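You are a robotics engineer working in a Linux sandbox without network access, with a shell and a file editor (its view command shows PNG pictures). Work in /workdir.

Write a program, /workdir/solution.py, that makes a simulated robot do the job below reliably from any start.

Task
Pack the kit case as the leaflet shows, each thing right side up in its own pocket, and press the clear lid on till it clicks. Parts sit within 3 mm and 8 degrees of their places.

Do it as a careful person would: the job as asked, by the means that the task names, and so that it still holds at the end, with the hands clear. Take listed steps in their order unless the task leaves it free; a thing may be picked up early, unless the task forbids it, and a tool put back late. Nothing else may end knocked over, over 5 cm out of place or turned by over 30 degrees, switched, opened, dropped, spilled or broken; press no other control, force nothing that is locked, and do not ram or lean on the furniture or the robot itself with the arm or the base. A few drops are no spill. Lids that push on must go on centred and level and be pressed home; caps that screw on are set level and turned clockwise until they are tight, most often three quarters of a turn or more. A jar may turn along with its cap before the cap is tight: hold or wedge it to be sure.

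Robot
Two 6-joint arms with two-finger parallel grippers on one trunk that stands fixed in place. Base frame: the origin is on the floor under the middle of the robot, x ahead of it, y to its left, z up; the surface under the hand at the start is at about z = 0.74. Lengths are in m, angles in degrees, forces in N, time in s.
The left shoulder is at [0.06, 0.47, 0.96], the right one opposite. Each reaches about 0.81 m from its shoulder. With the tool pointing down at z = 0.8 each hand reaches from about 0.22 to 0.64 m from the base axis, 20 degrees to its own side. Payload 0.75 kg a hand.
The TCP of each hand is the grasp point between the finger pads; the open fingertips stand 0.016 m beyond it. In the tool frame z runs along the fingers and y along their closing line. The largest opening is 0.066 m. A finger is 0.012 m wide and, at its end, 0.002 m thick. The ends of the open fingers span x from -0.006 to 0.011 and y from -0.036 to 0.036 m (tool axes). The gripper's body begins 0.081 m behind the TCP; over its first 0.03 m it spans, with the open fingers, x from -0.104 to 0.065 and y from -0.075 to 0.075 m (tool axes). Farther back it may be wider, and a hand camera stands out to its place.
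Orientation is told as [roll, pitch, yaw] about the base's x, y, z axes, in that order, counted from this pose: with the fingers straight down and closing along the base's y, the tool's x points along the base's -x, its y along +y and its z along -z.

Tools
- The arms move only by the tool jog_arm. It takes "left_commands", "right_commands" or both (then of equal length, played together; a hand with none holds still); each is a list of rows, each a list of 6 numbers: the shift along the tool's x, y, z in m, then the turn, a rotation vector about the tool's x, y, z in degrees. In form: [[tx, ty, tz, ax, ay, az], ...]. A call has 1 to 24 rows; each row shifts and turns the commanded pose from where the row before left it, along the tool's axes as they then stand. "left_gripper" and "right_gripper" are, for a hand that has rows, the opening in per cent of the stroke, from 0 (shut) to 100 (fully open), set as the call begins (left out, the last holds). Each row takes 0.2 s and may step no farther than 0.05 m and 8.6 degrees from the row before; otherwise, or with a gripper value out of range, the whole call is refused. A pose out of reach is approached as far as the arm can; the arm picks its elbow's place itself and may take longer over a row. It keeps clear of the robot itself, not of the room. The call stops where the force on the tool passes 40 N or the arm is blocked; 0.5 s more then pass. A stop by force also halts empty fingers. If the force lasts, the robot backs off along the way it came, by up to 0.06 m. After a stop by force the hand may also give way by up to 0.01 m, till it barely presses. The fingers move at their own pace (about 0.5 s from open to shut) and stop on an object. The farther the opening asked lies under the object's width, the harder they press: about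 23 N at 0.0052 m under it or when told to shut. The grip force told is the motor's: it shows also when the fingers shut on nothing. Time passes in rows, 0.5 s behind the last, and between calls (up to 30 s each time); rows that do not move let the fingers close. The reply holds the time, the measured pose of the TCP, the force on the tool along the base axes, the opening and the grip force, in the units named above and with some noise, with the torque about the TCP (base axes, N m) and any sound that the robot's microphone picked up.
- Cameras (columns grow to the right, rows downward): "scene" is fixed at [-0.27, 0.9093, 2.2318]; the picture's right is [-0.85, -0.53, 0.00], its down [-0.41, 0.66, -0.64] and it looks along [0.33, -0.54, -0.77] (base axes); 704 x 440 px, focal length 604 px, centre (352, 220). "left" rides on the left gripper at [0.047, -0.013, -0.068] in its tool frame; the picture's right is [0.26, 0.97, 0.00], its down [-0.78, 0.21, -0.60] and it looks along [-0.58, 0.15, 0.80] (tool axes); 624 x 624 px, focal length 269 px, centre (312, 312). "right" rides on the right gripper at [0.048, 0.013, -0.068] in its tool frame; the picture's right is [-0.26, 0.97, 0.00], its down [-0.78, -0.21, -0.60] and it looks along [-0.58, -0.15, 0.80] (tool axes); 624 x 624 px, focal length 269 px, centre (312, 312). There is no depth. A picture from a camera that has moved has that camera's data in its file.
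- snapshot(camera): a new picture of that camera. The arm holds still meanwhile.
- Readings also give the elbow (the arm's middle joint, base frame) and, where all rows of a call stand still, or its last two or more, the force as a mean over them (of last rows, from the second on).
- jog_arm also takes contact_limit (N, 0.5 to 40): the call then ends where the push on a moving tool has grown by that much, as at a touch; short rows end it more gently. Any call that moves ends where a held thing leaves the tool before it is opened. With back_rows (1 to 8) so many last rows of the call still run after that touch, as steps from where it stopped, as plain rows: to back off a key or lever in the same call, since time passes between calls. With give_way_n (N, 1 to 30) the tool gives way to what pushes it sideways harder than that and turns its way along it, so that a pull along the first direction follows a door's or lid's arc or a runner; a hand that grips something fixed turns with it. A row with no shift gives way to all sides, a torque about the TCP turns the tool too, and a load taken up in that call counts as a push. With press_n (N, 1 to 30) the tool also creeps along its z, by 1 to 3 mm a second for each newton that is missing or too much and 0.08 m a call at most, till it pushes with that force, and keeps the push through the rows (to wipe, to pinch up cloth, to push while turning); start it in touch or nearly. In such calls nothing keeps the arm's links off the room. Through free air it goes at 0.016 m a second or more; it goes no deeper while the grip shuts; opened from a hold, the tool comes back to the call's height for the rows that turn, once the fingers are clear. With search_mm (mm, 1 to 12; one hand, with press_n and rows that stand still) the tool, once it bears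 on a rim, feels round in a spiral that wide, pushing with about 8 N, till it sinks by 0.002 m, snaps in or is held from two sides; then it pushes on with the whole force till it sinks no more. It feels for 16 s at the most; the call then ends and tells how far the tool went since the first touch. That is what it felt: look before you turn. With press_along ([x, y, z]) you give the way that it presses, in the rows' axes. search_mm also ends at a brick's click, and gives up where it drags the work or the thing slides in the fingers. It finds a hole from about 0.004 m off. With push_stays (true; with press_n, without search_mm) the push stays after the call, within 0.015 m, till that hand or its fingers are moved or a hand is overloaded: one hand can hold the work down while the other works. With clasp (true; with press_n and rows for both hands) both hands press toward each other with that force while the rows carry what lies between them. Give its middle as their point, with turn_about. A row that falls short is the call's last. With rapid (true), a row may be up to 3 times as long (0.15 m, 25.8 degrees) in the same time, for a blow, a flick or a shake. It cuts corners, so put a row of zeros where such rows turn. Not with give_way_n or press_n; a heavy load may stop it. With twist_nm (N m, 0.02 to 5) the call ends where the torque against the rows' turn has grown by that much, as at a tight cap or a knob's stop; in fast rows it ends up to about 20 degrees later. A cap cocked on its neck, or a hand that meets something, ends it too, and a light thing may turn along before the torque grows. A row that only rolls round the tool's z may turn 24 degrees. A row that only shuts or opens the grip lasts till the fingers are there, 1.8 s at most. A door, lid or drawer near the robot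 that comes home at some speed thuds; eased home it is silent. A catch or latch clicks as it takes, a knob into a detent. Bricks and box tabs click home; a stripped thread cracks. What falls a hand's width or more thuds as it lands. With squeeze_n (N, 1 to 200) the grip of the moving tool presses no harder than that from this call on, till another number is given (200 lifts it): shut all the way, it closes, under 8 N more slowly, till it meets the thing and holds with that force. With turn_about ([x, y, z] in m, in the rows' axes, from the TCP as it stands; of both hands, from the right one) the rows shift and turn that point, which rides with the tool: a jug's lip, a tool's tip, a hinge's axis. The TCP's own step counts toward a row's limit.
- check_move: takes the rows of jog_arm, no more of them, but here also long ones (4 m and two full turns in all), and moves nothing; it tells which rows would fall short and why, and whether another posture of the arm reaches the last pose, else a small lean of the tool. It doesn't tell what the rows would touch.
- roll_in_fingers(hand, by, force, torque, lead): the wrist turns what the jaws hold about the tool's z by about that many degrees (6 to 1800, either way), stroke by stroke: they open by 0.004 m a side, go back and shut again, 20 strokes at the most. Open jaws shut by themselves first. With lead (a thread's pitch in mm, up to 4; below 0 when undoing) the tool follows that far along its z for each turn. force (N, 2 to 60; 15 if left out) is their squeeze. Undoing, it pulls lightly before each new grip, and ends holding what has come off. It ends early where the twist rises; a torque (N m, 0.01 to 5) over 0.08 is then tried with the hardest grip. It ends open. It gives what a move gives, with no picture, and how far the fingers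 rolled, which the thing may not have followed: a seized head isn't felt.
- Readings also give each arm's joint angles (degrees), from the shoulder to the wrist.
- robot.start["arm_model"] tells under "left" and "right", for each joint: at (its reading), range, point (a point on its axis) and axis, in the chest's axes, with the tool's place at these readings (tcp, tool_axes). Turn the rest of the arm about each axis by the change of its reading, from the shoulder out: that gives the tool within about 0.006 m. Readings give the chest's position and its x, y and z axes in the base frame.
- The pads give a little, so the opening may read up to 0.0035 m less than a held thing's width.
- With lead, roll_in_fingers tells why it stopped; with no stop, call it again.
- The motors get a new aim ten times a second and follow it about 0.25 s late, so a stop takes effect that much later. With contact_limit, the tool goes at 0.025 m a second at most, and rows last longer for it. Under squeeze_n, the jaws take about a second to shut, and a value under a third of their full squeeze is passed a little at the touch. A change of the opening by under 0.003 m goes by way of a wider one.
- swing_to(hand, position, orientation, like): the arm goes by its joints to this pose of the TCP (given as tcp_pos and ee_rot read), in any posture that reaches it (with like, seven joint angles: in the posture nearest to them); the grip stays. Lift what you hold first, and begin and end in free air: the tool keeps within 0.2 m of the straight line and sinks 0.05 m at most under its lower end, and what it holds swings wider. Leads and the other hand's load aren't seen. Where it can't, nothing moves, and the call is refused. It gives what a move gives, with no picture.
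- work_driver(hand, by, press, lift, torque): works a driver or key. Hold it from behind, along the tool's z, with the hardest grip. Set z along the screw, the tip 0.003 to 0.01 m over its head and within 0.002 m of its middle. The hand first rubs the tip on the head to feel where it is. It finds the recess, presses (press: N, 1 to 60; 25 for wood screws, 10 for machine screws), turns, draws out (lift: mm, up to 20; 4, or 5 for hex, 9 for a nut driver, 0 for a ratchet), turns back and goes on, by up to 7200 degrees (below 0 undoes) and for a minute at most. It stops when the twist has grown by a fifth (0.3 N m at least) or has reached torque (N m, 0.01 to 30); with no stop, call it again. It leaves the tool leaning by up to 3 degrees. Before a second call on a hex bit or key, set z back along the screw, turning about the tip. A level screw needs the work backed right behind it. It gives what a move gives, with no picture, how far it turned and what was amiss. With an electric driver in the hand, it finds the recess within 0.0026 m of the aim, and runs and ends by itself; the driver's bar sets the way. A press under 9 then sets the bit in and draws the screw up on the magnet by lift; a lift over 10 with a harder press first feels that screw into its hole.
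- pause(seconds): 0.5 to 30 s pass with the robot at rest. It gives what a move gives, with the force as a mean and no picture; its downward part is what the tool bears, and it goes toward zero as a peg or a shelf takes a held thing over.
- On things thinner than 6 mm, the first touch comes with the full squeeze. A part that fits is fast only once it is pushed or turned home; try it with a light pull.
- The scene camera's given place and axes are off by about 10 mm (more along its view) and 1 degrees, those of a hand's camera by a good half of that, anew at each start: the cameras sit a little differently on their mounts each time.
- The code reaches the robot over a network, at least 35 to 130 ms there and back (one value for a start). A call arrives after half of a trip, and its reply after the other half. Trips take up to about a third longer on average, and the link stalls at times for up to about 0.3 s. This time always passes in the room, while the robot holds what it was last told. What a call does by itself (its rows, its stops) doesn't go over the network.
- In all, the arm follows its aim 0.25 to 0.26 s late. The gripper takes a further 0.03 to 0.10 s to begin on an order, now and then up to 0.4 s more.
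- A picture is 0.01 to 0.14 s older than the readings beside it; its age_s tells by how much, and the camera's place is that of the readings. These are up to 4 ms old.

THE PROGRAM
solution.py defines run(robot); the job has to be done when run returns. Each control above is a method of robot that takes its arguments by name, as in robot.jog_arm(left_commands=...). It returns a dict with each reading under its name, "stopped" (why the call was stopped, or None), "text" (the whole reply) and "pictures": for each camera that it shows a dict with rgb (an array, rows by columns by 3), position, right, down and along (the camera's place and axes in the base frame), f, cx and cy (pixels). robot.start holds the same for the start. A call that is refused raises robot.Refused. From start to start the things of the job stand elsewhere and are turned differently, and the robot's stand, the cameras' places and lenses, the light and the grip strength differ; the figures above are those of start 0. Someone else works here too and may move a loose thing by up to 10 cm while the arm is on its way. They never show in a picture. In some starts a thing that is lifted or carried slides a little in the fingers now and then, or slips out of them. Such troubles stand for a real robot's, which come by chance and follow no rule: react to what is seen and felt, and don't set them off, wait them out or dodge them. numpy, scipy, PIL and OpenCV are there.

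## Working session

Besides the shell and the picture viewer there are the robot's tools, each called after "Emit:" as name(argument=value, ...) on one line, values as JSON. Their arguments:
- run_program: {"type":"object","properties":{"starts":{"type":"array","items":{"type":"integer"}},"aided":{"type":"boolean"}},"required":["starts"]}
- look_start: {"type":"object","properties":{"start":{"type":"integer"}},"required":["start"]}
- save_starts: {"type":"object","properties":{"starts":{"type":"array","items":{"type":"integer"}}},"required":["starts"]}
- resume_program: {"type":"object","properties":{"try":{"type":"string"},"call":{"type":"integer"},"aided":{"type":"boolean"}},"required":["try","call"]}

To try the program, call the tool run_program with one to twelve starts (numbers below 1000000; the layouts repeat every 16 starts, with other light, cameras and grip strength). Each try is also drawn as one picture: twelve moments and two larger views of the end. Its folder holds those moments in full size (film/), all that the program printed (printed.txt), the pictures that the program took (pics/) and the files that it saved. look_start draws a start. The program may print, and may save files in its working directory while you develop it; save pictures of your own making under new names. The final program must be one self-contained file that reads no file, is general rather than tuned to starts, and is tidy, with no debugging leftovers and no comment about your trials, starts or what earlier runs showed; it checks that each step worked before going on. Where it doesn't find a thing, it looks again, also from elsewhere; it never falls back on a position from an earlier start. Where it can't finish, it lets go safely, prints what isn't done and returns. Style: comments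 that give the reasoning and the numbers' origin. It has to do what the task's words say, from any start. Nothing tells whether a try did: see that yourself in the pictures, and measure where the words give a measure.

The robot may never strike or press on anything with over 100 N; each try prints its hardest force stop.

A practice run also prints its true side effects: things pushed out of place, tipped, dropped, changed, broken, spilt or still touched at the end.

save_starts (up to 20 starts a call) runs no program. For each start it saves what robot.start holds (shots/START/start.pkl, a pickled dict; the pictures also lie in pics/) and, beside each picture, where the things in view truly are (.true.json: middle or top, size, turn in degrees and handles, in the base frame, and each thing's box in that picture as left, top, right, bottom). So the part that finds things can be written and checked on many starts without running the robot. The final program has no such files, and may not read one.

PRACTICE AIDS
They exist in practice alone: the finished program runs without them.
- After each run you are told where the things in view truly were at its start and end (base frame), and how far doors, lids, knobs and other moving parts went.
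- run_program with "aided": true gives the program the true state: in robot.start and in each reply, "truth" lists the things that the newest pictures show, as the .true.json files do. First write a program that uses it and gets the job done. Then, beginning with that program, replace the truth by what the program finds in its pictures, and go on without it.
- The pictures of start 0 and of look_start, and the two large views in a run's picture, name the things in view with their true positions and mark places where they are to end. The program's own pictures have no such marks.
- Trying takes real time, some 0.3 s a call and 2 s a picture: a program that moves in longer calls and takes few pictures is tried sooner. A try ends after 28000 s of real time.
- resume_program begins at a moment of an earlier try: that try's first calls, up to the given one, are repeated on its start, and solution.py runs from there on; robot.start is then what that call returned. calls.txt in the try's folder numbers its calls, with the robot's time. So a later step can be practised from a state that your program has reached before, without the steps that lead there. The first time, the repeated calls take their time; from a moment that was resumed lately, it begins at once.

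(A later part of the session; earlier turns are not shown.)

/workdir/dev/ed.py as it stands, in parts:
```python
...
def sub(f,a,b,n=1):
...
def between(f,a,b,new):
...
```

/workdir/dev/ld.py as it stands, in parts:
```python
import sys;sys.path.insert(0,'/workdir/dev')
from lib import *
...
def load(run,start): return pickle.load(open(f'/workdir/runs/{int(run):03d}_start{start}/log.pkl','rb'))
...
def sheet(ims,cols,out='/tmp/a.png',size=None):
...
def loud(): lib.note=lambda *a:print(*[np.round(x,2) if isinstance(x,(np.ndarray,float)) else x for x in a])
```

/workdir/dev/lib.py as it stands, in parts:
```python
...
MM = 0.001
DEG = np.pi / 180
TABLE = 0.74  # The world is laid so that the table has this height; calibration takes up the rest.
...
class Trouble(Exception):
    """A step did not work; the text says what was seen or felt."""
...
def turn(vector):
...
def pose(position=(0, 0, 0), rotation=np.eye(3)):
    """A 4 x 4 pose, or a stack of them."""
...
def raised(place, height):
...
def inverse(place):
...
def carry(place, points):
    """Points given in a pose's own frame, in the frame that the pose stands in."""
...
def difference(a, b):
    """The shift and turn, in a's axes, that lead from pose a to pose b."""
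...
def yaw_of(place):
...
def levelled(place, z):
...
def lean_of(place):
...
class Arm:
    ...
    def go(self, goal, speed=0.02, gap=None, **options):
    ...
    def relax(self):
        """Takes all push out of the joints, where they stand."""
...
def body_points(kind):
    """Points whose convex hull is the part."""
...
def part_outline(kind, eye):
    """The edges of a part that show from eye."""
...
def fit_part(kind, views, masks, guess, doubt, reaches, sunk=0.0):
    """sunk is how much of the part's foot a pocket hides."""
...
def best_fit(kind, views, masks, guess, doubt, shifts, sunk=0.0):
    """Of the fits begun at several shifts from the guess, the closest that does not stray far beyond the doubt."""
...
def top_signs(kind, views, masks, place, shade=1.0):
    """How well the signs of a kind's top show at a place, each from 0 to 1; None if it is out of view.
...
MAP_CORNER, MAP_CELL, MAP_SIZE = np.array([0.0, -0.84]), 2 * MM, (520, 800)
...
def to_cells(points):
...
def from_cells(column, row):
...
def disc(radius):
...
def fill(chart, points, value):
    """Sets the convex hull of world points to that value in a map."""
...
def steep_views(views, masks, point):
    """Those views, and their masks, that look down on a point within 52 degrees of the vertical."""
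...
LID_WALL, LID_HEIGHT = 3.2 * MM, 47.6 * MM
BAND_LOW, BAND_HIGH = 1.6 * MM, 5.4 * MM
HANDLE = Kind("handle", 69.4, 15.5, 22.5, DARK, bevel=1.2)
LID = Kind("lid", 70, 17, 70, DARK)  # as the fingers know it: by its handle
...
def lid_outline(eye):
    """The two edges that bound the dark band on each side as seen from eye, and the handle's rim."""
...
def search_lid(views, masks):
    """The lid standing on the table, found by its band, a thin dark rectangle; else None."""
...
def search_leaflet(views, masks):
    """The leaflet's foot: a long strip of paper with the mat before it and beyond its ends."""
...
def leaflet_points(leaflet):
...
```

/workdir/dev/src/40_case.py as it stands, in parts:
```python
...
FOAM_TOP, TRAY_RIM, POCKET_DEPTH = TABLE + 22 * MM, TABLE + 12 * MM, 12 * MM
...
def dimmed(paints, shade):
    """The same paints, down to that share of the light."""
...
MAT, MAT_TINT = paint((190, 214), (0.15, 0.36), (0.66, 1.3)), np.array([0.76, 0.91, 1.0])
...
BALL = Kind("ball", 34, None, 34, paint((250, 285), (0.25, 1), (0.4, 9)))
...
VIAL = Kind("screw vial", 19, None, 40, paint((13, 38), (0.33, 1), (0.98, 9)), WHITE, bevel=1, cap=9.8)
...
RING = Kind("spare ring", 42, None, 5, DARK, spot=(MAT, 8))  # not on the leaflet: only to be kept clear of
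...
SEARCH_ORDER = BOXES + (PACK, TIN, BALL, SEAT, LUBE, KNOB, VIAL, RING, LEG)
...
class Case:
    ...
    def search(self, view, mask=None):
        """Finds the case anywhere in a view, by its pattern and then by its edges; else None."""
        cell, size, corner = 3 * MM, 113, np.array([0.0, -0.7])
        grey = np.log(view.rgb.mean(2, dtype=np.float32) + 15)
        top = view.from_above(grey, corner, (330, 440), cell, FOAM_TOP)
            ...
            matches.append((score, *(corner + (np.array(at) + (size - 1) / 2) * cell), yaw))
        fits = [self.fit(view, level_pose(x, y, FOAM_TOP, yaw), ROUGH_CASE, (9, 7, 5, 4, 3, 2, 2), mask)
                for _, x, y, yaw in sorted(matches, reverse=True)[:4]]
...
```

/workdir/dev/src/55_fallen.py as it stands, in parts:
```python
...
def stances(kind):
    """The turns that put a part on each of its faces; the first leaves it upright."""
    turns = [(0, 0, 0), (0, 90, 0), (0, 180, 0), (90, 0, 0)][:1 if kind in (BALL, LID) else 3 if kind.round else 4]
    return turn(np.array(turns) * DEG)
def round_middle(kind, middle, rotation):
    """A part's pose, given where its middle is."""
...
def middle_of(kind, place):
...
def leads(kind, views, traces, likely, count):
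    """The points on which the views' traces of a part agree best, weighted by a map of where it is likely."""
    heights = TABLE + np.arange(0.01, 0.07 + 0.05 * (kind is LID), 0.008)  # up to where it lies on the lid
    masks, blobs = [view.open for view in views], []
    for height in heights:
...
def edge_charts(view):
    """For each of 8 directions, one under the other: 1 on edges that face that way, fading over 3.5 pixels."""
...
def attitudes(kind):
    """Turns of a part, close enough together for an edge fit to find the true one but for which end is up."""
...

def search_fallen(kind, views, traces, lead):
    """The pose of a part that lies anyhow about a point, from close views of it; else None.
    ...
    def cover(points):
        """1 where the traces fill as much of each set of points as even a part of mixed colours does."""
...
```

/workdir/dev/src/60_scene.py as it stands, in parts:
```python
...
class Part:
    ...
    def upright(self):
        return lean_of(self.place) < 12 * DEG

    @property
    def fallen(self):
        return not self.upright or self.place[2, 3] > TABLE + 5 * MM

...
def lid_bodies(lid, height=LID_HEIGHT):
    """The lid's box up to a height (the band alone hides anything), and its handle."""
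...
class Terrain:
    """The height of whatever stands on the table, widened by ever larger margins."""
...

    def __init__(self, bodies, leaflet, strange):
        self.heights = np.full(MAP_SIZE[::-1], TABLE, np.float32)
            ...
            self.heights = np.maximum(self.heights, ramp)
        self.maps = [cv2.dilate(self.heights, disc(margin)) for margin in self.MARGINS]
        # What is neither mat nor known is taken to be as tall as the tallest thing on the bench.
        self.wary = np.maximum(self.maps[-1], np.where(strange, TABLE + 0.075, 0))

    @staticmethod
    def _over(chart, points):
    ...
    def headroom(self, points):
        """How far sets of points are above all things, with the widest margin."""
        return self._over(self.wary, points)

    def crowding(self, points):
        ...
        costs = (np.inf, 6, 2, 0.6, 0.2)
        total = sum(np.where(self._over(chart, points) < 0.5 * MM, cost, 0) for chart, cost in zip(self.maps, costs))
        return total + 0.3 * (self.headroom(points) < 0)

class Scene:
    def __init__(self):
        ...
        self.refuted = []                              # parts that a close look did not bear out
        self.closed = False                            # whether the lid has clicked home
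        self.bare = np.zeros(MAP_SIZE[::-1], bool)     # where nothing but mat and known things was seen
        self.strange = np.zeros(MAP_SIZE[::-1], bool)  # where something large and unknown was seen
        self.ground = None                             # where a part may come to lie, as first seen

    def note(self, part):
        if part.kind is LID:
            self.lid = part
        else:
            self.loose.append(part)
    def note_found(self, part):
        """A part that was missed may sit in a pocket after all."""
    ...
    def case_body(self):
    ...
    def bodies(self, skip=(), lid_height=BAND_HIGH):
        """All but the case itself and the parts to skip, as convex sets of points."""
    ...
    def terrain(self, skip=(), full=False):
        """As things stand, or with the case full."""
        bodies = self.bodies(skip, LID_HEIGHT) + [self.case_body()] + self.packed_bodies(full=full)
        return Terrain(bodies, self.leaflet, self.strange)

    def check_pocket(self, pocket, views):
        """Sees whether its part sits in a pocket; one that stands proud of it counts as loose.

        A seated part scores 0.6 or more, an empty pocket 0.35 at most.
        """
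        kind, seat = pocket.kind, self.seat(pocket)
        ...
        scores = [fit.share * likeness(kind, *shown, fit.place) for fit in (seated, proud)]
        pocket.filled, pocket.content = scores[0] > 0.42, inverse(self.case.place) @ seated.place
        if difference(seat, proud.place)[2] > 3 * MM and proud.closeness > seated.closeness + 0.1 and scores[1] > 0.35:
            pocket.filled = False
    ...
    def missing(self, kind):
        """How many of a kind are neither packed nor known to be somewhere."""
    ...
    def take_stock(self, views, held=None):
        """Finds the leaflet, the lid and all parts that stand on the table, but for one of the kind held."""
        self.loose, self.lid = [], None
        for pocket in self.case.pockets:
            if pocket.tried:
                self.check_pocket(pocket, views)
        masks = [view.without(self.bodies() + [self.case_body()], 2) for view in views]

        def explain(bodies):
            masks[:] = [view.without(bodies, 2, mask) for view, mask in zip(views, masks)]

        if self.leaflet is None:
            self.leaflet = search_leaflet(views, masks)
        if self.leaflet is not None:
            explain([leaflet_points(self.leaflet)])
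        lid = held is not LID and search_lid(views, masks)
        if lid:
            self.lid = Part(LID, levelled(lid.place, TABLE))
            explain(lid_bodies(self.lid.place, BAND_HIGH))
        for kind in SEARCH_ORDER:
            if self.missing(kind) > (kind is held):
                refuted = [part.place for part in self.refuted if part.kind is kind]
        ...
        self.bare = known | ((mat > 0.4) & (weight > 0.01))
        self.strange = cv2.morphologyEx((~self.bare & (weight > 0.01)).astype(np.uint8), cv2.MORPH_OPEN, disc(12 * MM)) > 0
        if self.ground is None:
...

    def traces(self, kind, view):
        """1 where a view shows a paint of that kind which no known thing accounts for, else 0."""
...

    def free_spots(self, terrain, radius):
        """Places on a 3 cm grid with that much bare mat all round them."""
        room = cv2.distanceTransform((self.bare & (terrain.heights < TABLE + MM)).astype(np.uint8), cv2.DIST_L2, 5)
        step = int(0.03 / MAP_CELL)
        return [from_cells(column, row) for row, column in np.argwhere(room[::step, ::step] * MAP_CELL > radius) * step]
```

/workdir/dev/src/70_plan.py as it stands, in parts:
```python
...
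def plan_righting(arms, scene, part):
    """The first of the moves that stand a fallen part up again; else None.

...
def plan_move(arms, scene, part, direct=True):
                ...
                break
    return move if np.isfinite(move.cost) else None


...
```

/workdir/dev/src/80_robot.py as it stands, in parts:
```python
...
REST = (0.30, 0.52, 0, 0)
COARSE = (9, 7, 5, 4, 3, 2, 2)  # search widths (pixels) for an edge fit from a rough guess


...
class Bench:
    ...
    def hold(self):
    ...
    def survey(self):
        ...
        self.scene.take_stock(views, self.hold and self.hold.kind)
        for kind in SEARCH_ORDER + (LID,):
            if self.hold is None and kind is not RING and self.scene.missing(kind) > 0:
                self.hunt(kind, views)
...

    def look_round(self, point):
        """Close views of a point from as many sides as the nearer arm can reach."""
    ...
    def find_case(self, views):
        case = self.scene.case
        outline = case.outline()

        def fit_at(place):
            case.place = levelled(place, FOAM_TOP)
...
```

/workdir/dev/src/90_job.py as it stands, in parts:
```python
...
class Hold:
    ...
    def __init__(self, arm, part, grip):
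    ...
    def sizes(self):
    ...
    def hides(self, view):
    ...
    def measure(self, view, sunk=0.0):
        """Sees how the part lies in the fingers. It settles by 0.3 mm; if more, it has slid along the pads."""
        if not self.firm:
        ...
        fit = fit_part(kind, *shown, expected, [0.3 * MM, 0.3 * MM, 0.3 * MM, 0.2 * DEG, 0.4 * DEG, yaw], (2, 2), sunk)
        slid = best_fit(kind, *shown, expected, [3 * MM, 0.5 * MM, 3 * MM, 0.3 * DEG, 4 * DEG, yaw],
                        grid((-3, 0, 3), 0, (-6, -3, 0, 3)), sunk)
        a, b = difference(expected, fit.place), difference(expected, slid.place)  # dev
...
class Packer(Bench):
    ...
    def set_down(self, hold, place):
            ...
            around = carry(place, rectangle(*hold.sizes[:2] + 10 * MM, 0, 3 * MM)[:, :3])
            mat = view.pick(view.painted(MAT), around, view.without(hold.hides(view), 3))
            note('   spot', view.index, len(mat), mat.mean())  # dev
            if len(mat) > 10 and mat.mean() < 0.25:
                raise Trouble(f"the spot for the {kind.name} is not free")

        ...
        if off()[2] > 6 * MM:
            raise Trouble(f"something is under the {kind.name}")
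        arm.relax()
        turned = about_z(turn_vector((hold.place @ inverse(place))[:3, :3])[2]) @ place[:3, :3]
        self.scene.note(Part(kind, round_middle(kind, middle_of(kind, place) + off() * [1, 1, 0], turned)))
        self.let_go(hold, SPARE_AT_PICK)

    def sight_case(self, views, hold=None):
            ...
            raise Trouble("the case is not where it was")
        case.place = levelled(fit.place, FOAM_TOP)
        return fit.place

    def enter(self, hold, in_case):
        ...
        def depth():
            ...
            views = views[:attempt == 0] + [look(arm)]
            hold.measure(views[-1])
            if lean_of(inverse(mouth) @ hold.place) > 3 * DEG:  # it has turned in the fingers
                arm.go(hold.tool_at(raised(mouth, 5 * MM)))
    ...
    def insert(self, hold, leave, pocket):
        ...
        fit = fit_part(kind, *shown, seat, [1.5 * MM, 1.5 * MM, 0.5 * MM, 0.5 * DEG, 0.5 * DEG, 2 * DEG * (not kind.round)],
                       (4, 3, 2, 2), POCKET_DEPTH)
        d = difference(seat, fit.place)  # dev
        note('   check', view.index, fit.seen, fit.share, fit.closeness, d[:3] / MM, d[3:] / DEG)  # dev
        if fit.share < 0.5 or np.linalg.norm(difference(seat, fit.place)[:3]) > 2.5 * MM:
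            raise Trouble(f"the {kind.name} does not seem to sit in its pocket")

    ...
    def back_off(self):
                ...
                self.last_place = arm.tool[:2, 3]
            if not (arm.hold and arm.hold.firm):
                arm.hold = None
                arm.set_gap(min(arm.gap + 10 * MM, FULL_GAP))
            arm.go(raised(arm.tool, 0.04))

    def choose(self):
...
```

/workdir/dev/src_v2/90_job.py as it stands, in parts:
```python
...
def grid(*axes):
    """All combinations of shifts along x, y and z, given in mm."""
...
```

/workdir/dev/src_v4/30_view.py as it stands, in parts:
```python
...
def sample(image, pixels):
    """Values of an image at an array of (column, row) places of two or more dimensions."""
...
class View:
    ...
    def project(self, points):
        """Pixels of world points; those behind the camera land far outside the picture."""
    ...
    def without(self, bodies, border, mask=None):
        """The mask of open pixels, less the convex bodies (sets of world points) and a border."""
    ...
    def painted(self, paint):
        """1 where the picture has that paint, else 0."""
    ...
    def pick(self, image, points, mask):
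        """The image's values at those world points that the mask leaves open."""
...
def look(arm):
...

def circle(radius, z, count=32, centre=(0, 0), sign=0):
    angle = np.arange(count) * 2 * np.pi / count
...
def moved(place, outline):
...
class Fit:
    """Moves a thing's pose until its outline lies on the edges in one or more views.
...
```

```bash
cd /workdir/dev; cat > /tmp/p.py <<'E'
import sys;sys.path.insert(0,'/workdir/dev')
from ed import *
between('55_fallen.py','def search_fallen',None,'''def cover(kind, views, traces, places):
    """For each pose, 1 where the traces fill as much of a part as even one of mixed colours does."""
    inside = carry(places, 0.7 * body_points(kind)[::3 if kind.round else 1] + [0, 0, 0.15 * kind.height])
    return np.minimum(np.mean([sample(trace, view.project(inside)).mean(1) for view, trace in zip(views, traces)], 0) / 0.25, 1)


def rough_poses(kind, views, traces, lead):
    """Tries each attitude all about a point; returns the poses whose outlines lie best on edges, the best first."""
    charts, found = [edge_charts(view) for view in views], []
    steps = np.arange(-kind.sizes.max() / 2, kind.sizes.max() / 2, 2.5 * MM) / MM
    shifts = grid(steps, steps, np.arange(-12, 13, 4))
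    for attitude in attitudes(kind):
        place, scores = round_middle(kind, lead, attitude), 0
        for view, chart in zip(views, charts):
            outline = moved(place, part_outline(kind, (inverse(place) @ view.camera)[:3, 3])[::3])
            along = view.project(outline[:, :3] + MM * outline[:, 3:6]) - view.project(outline[:, :3])
            facing = np.round(np.arctan2(along[:, 0], -along[:, 1]) * 8 / np.pi) % 8
            pixels = view.project(outline[:, :3] + shifts[:, None]).clip(0, len(view.open) - 1)
            scores += sample(chart, pixels + np.outer(facing, [0, len(view.open)])).mean(1)
        scores *= cover(kind, views, traces, pose(shifts) @ place)
        found.append((scores.max(), pose(shifts[scores.argmax()]) @ place))
    return [place for _, place in sorted(found, key=lambda entry: -entry[0])]


def search_fallen(kind, views, traces, lead):
    """The pose of a part that lies anyhow about a point, from close views of it; else None.

    Edges give its place and attitude, but hardly which end is up: the top's paint tells that.
    """
    masks = [view.open for view in views]
    doubt = np.r_[[8 * MM] * 3, [12 * DEG * (kind is not BALL)] * 2, 12 * DEG * (not kind.round)]

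    def merit(fit):
        return fit.closeness * cover(kind, views, traces, fit.place[None])[0]

    def merit_with_top(fit):
        signs = top_signs(kind, views, masks, fit.place, shade=0.3)  # so dim is a face that looks sideways
        return merit(fit) * (0.85 if signs is None else 0.7 + 0.3 * min(signs[::2][-1] / 0.7, 1))

    fits = [fit_part(kind, views, masks, place, doubt, reaches)
            for place in rough_poses(kind, views, traces, lead)[:10] for reaches in (FINE, COARSE)]
    rolls = turn(np.outer([0] if kind is BALL else range(0, 360, 180 if kind.round else 90), [DEG, 0, 0]))
    fits = [fit_part(kind, views, masks, round_middle(kind, middle_of(kind, fit.place), fit.place[:3, :3] @ roll), doubt, FINE)
            for fit in sorted(fits, key=merit)[-4:] for roll in rolls]
    best = max(fits, key=merit_with_top)
    note('   fallen', kind.name, [view.index for view in views], lead / MM, middle_of(kind, best.place) / MM, 'lean', lean_of(best.place) / DEG, 'close', best.closeness, 'top', np.array(top_signs(kind, views, masks, best.place, shade=0.3) or []), 'merit', merit_with_top(best), 'other', max([merit_with_top(f) for f in fits if f.place[:3, 2] @ best.place[:3, 2] < 0.5] + [0]))  # dev
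    return best.place if merit_with_top(best) > 0.45 else None  # a part scores 0.5 or more, clutter 0.35 at most


def search_fallen_lid(views, traces, lead):
    """The pose of the lid whose handle is about a point; else None. On the packed parts it lies aslant."""
    masks, doubt = [view.open for view in views], np.r_[[5 * MM] * 3, [6 * DEG] * 3]
    leans = turn(grid(range(-24, 25, 6), range(-16, 17, 8), 0) / MM * DEG)
    foot = [0, 0, -LID_HEIGHT - HANDLE.height / 2]
    fits = [Fit(views, masks, lid_outline, pose(middle_of(HANDLE, place), place[:3, :3] @ lean) @ pose(foot), doubt, (14,) + COARSE)
            for place in rough_poses(HANDLE, views, traces, lead)[:2] for lean in leans]
    best = max(fits, key=lambda fit: fit.hits)
    note('   fallen lid', [view.index for view in views], lead / MM, best.place[:3, 3] / MM, 'lean', lean_of(best.place) / DEG, 'yaw', yaw_of(best.place) / DEG, best.hits, best.share)  # dev
    return best.place if best.hits > 100 and best.share > 0.4 else None
''')
sub('55_fallen.py','''[:1 if kind in (BALL, LID) else''','''[:1 if kind in (BALL, LID, HANDLE) else''')
sub('55_fallen.py','''    heights = TABLE + np.arange(0.01, 0.07 + 0.05 * (kind is LID), 0.008)  # up to where it lies on the lid
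''','''    heights = TABLE + np.arange(0.01, 0.07, 0.008) + LID_HEIGHT * (kind is HANDLE)  # a part may lie on the lid
''')
sub('80_robot.py','''COARSE = (9, 7, 5, 4, 3, 2, 2)  # search widths (pixels) for an edge fit from a rough guess
''','')
sub('30_view.py','''def circle(''','''COARSE, FINE = (9, 7, 5, 4, 3, 2, 2), (4, 3, 2, 2)  # search widths (pixels) from a rough and from a good guess


def circle(''')
sub('40_case.py','(9, 7, 5, 4, 3, 2, 2)','COARSE')
sub('80_robot.py','(4, 3, 2, 2)','FINE')
sub('90_job.py','''],
                       (4, 3, 2, 2), POCKET_DEPTH)''','''],
                       FINE, POCKET_DEPTH)''')
between('80_robot.py','''        for kind in SEARCH_ORDER + (LID,):
            if self.hold is None''','''    def look_round''','''        for kind in (LID,) + SEARCH_ORDER:
            if self.hold is None and kind is not RING and self.scene.missing(kind) > 0:
                self.hunt(kind, views)

    def hunt(self, kind, views):
        """Has a close look at whatever may be a part of that kind that does not stand on the table."""
        scene, sought = self.scene, HANDLE if kind is LID else kind

        def traces(views):
            return [scene.traces(sought, view) for view in views]

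        rows, columns = np.indices(scene.ground.shape)
        away = np.hypot(*(np.array([columns, rows]).T - to_cells(self.last_place)).T) * MAP_CELL
        for lead in leads(sought, views, traces(views), scene.ground / (1 + (away / 0.25) ** 2), 4):
            near = self.look_round(lead) if scene.missing(kind) > 0 else []
            around = np.zeros_like(scene.ground)
            fill(around, lead + circle(0.035, 0)[:, :3], 1)
            for closer in leads(sought, near, traces(near), around, 1) if len(near) > 1 else []:
                place = search_fallen_lid(near, traces(near), closer) if kind is LID else search_fallen(kind, near, traces(near), closer)
                if place is not None:
                    scene.note_found(Part(kind, place))

''')
sub('80_robot.py','''        case.place = levelled(fit.place, FOAM_TOP)
''','''        case.place = levelled(fit.place, FOAM_TOP) if fit.share > 0.33 else before
''')
sub('80_robot.py','''        outline = case.outline()

        def fit_at''','''        outline, before = case.outline(), case.place

        def fit_at''')

# scene
sub('60_scene.py','''        return lean_of(self.place) < 12 * DEG
''','''        return lean_of(self.place) < 12 * DEG or self.kind is LID  # the lid is only ever taken by its handle
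''')
sub('60_scene.py','''        return not self.upright or self.place[2, 3] > TABLE + 5 * MM''','''        return lean_of(self.place) > 3 * DEG or self.place[2, 3] > TABLE + 5 * MM''')
sub('60_scene.py','''    def __init__(self, bodies, leaflet, strange):''','''    def __init__(self, bodies, leaflet, unknown):''')
sub('60_scene.py','''        self.maps = [cv2.dilate(self.heights, disc(margin)) for margin in self.MARGINS]
        # What is neither mat nor known is taken to be as tall as the tallest thing on the bench.
        self.wary = np.maximum(self.maps[-1], np.where(strange, TABLE + 0.075, 0))
''','''        self.heights = np.maximum(self.heights, TABLE + unknown)
        self.maps = [cv2.dilate(self.heights, disc(margin)) for margin in self.MARGINS]
''')
sub('60_scene.py','self._over(self.wary, points)','self._over(self.maps[-1], points)')
sub('60_scene.py','''        total = sum(np.where(self._over(chart, points) < 0.5 * MM, cost, 0) for chart, cost in zip(self.maps, costs))
        return total + 0.3 * (self.headroom(points) < 0)''','''        return sum(np.where(self._over(chart, points) < 0.5 * MM, cost, 0) for chart, cost in zip(self.maps, costs))''')
sub('60_scene.py','''        return Terrain(bodies, self.leaflet, self.strange)''','''        # What is neither mat nor known is taken to be as tall as the bench's instruments. A lid that
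        # was lost may lie anywhere, as high as on the tallest packed part.
        unknown = np.maximum(self.strange * 0.075, self.lid_lost * (VIAL.height + LID.height + 0.01))
        return Terrain(bodies, self.leaflet, unknown.astype(np.float32))''')
sub('60_scene.py','''        self.closed = False  ''','''        self.lid_lost = False                          # whether the lid is neither held nor found
        self.closed = False  ''')
sub('60_scene.py','''            self.lid = part
''','''            self.lid, self.lid_lost = part, False
''')
between('60_scene.py','''        self.loose, self.lid = [], None
''','''        for kind in SEARCH_ORDER:
''','''        self.loose, self.lid = [], None
        masks = [view.without(self.bodies() + [self.case_body()], 2) for view in views]

        def explain(bodies):
            masks[:] = [view.without(bodies, 2, mask) for view, mask in zip(views, masks)]

        if self.leaflet is None:
            self.leaflet = search_leaflet(views, masks)
        if self.leaflet is not None:
            explain([leaflet_points(self.leaflet)])
        lid = held is not LID and search_lid(views, masks)
        if lid:
            self.note(Part(LID, levelled(lid.place, TABLE)))
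            explain(lid_bodies(self.lid.place, BAND_HIGH))
        for pocket in self.case.pockets:
            if pocket.tried and (lid or self.next_kind is not LID):  # through the lid all colours are amiss
                self.check_pocket(pocket, views)
''')
between('60_scene.py','''        self.strange = cv2.morphologyEx''','''    def traces''','''        # The floor before the table's edge is no obstacle, and the leaflet's shape is known.
        strange = (~self.bare & (weight > 0.01) & np.maximum.accumulate(self.bare, 1)).astype(np.uint8)
        if self.leaflet is not None:
            fill(strange, leaflet_points(self.leaflet), 0)
        self.strange = cv2.morphologyEx(strange, cv2.MORPH_OPEN, disc(12 * MM)) > 0
        if self.ground is None:
            self.ground = cv2.GaussianBlur(self.bare.astype(np.float32), (0, 0), 10 * MM / MAP_CELL) ** 4

''')
sub('60_scene.py','''# where a part may come to lie, as first seen''','''# 1 on the open mat as first seen, fading toward clutter''')
sub('60_scene.py','''        A seated part scores 0.6 or more, an empty pocket 0.35 at most.
''','''        From so far a seated part scores 0.35 or more, mostly 0.6; an empty pocket 0.35 at most, mostly 0.
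        So one that a close look has shown seated gets the benefit of the doubt.
''')
sub('60_scene.py','''        pocket.filled, pocket.content = scores[0] > 0.42, inverse(self.case.place) @ seated.place
''','''        pocket.filled = scores[0] > (0.25 if pocket.filled else 0.42)
        pocket.content = inverse(self.case.place) @ seated.place
''')
sub('60_scene.py','''    def free_spots(self, terrain, radius):
        """Places on a 3 cm grid with that much bare mat all round them."""
        room = cv2.distanceTransform((self.bare & (terrain.heights < TABLE + MM)).astype(np.uint8), cv2.DIST_L2, 5)
        step = int(0.03 / MAP_CELL)
        return [from_cells(column, row) for row, column in np.argwhere(room[::step, ::step] * MAP_CELL > radius) * step]''','''    def free_spots(self, terrain, radius):
        """Places on a 3 cm grid with that much bare mat all round them, but for those that have failed."""
        room = cv2.distanceTransform((self.bare & (terrain.heights < TABLE + MM)).astype(np.uint8), cv2.DIST_L2, 5)
        step = int(0.03 / MAP_CELL)
        spots = [from_cells(column, row) for row, column in np.argwhere(room[::step, ::step] * MAP_CELL > radius) * step]
        return [spot for spot in spots if all(np.linalg.norm(spot - other) > 0.05 for other in self.failed_spots)]''')
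sub('60_scene.py','''        self.lid_lost = False  ''','''        self.failed_spots = []                         # where a part could not be set down
        self.lid_lost = False  ''')

# job
sub('90_job.py','''            mat = view.pick(view.painted(MAT), around, view.without(hold.hides(view), 3))
''','''            hidden = hold.hides(view) + self.scene.bodies(lid_height=LID_HEIGHT) + [self.scene.case_body()]
            mat = view.pick(view.painted(dimmed(MAT, 0.5)), around, view.without(hidden, 3))
''')
sub('90_job.py','''                raise Trouble(f"the spot for''','''                self.scene.failed_spots.append(place[:2, 3])
                raise Trouble(f"the spot for''')
sub('90_job.py','''            raise Trouble(f"something is under''','''            self.scene.failed_spots.append(place[:2, 3])
            raise Trouble(f"something is under''')
sub('90_job.py','''        slid = best_fit(kind, *shown, expected, [3 * MM, 0.5 * MM, 3 * MM, 0.3 * DEG, 4 * DEG, yaw],
                        grid((-3, 0, 3), 0, (-6, -3, 0, 3)), sunk)''','''        slid = best_fit(kind, *shown, expected, [MM, 0.1 * MM, 3 * MM, 0.3 * DEG, 4 * DEG, yaw], grid(0, 0, (-6, -3, 0, 3)), sunk)''')
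sub('90_job.py','''        """Sees how the part lies in the fingers. It settles by 0.3 mm; if more, it has slid along the pads."""''','''        """Sees how the part lies in the fingers, leaving out so much of its foot as is sunk.

        It settles by 0.3 mm; if more, its weight or a push has slid it down or up, or turned it on the pads.
        """''')
sub('90_job.py','''            hold.measure(views[-1])
''','''            hold.measure(views[-1], 2 * MM)  # so near, the foot's edge is not told from the pocket's
''')
sub('90_job.py','''                arm.relax()
                hold.measure(look(arm), depth() + MM)
                note('   ATTEMPT', kind.name, attempt, stage, depth() / MM)  # dev
                if depth() >= inside - 1.5 * MM:
                    return mouth''','''                pressed = arm.tool
                arm.relax()
                hold.measure(look(arm), max(depth(), 0) + 2 * MM)
                note('   ATTEMPT', kind.name, attempt, stage, depth() / MM)  # dev
                if -difference(mouth, pressed @ hold.grip)[2] >= inside - 1.5 * MM:  # else it only slid up
                    return mouth''')
sub('90_job.py','''        if fit.share < 0.5 or np.linalg.norm(difference(seat, fit.place)[:3]) > 2.5 * MM:
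''','''        pocket.filled = fit.share > 0.5 and np.linalg.norm(difference(seat, fit.place)[:3]) < 2.5 * MM
        if not pocket.filled:
''')
sub('90_job.py','''            if not (arm.hold and arm.hold.firm):
                arm.hold = None
''','''            if not (arm.hold and arm.hold.firm):
                self.scene.lid_lost |= bool(arm.hold) and arm.hold.kind is LID
                arm.hold = None
''')
sub('90_job.py','''            arm.go(raised(arm.tool, 0.04))
''','''            arm.go(raised(arm.tool, 0.04 + 0.04 * self.scene.lid_lost))
''')
sub('70_plan.py','''    return move if np.isfinite(move.cost) else None
''','''    if np.isfinite(move.cost):
        return move
    return None if kind is LID else plan_righting(arms, scene, part)
''')
sub('70_plan.py','''"""The first of the moves that stand a fallen part up again; else None.''','''"""The first of the moves that stand a fallen or hemmed-in part up in the open; else None.''')
E
python /tmp/p.py; sh mk.sh dev/rec.py dev/e8.py
cat > t49.py <<'E'
from ld import *
from ld import _A
loud()
L=pickle.load(open('/tmp/lid61.pkl','rb'));V=[view(L,i) for i in range(323,339)];st=L['views'][323]['state']
sc=Scene();sc.case.place=st['case'];sc.leaflet=L['leaflet']
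for p in sc.case.pockets:p.filled=p.tried=True
sc.take_stock(V);tr=[sc.traces(HANDLE,v) for v in V]
g=np.zeros_like(sc.ground);fill(g,np.array([.47,-.14,0])+circle(.2,0)[:,:3],1)
ld=leads(HANDLE,V,tr,g,4);print(ld)
near,_=steep_views(V,V,ld[0]);t=time.time()
P=search_fallen_lid(near,[sc.traces(HANDLE,v) for v in near],ld[0]);print(time.time()-t)
ims=[]
for v in near:
    im=v.rgb.copy()
    if P is not None:
        for p in v.project(carry(P,lid_outline((inverse(P)@v.camera)[:3,3])[:,:3])): cv2.circle(im,tuple(np.clip(p,-99,999).round().astype(int).tolist()),1,(255,0,255),-1)
    ims.append(im)
sheet(ims[:3],3,size=(500,500))
E
python t49.py
```

```text
   stock [('lid', 1)]
[array([ 0.48, -0.05,  0.84]), array([0.55, 0.03, 0.85]), array([ 0.28, -0.06,  0.85]), array([ 0.4 , -0.16,  0.85])]
   fallen lid [323, 327, 328, 336] [476.  -54.  837.6] [ 473.35 -108.88  763.69] lean 14.28 yaw 69.04 161 0.21
5.3940653800964355
```

```bash
cd /workdir && ls dev dev/src && wc -l dev/src/* && cat dev/final.sh dev/mk.sh && cat dev/t49.py
```

```text
dev:
all18.sh
arm.py
cal0.py
cfg.py
data
e10.py
e11.py
e12.py
e13.py
e2.py
e3.py
e4.py
e5.py
e6.py
e7.py
e8.py
e9.py
ed.py
final.sh
ins.py
kin.py
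lay.py
ld.py
lib.py
mk.sh
plot.py
rec.py
sheet.py
solution_022.py
src
src_v1
src_v2
src_v3
src_v4
sum.py
t1.py
t10.py
t11.py
t12.py
t13.py
t14.py
t15.py
t16.py
t17.py
t18.py
t19.py
t2.py
t20.py
t21.py
t22.py
t23.py
t24.py
t25.py
t26.py
t27.py
t28.py
t29.py
t3.py
t30.py
t31.py
t32.py
t33.py
t34.py
t35.py
t36.py
t37.py
t38.py
t39.py
t4.py
t40.py
t41.py
t42.py
t43.py
t44.py
t45.py
t45b.py
t46.py
t47.py
t48.py
t49.py
t5.py
t6.py
t7.py
t8.py
t9.py

dev/src:
10_base.py
20_arm.py
30_view.py
40_case.py
50_parts.py
55_fallen.py
60_scene.py
70_plan.py
80_robot.py
90_job.py
   199 dev/src/10_base.py
   173 dev/src/20_arm.py
   183 dev/src/30_view.py
   167 dev/src/40_case.py
   274 dev/src/50_parts.py
   111 dev/src/55_fallen.py
   233 dev/src/60_scene.py
   254 dev/src/70_plan.py
   207 dev/src/80_robot.py
   429 dev/src/90_job.py
  2230 total
cd /workdir; cat dev/src/*.py | grep -v '# dev$' > solution.py; python -m py_compile solution.py; wc -l solution.py
cd /workdir; cat dev/src/*.py > dev/lib.py; cat dev/lib.py "$@" > solution.py; python -m py_compile solution.py
from ld import *
from ld import _A
loud()
L=pickle.load(open('/tmp/lid61.pkl','rb'));V=[view(L,i) for i in range(323,339)];st=L['views'][323]['state']
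sc=Scene();sc.case.place=st['case'];sc.leaflet=L['leaflet']
for p in sc.case.pockets:p.filled=p.tried=True
sc.take_stock(V);tr=[sc.traces(HANDLE,v) for v in V]
g=np.zeros_like(sc.ground);fill(g,np.array([.47,-.14,0])+circle(.2,0)[:,:3],1)
ld=leads(HANDLE,V,tr,g,4);print(ld)
near,_=steep_views(V,V,ld[0]);t=time.time()
P=search_fallen_lid(near,[sc.traces(HANDLE,v) for v in near],ld[0]);print(time.time()-t)
ims=[]
for v in near:
    im=v.rgb.copy()
    if P is not None:
        for p in v.project(carry(P,lid_outline((inverse(P)@v.camera)[:3,3])[:,:3])): cv2.circle(im,tuple(np.clip(p,-99,999).round().astype(int).tolist()),1,(255,0,255),-1)
    ims.append(im)
sheet(ims[:3],3,size=(500,500))
```

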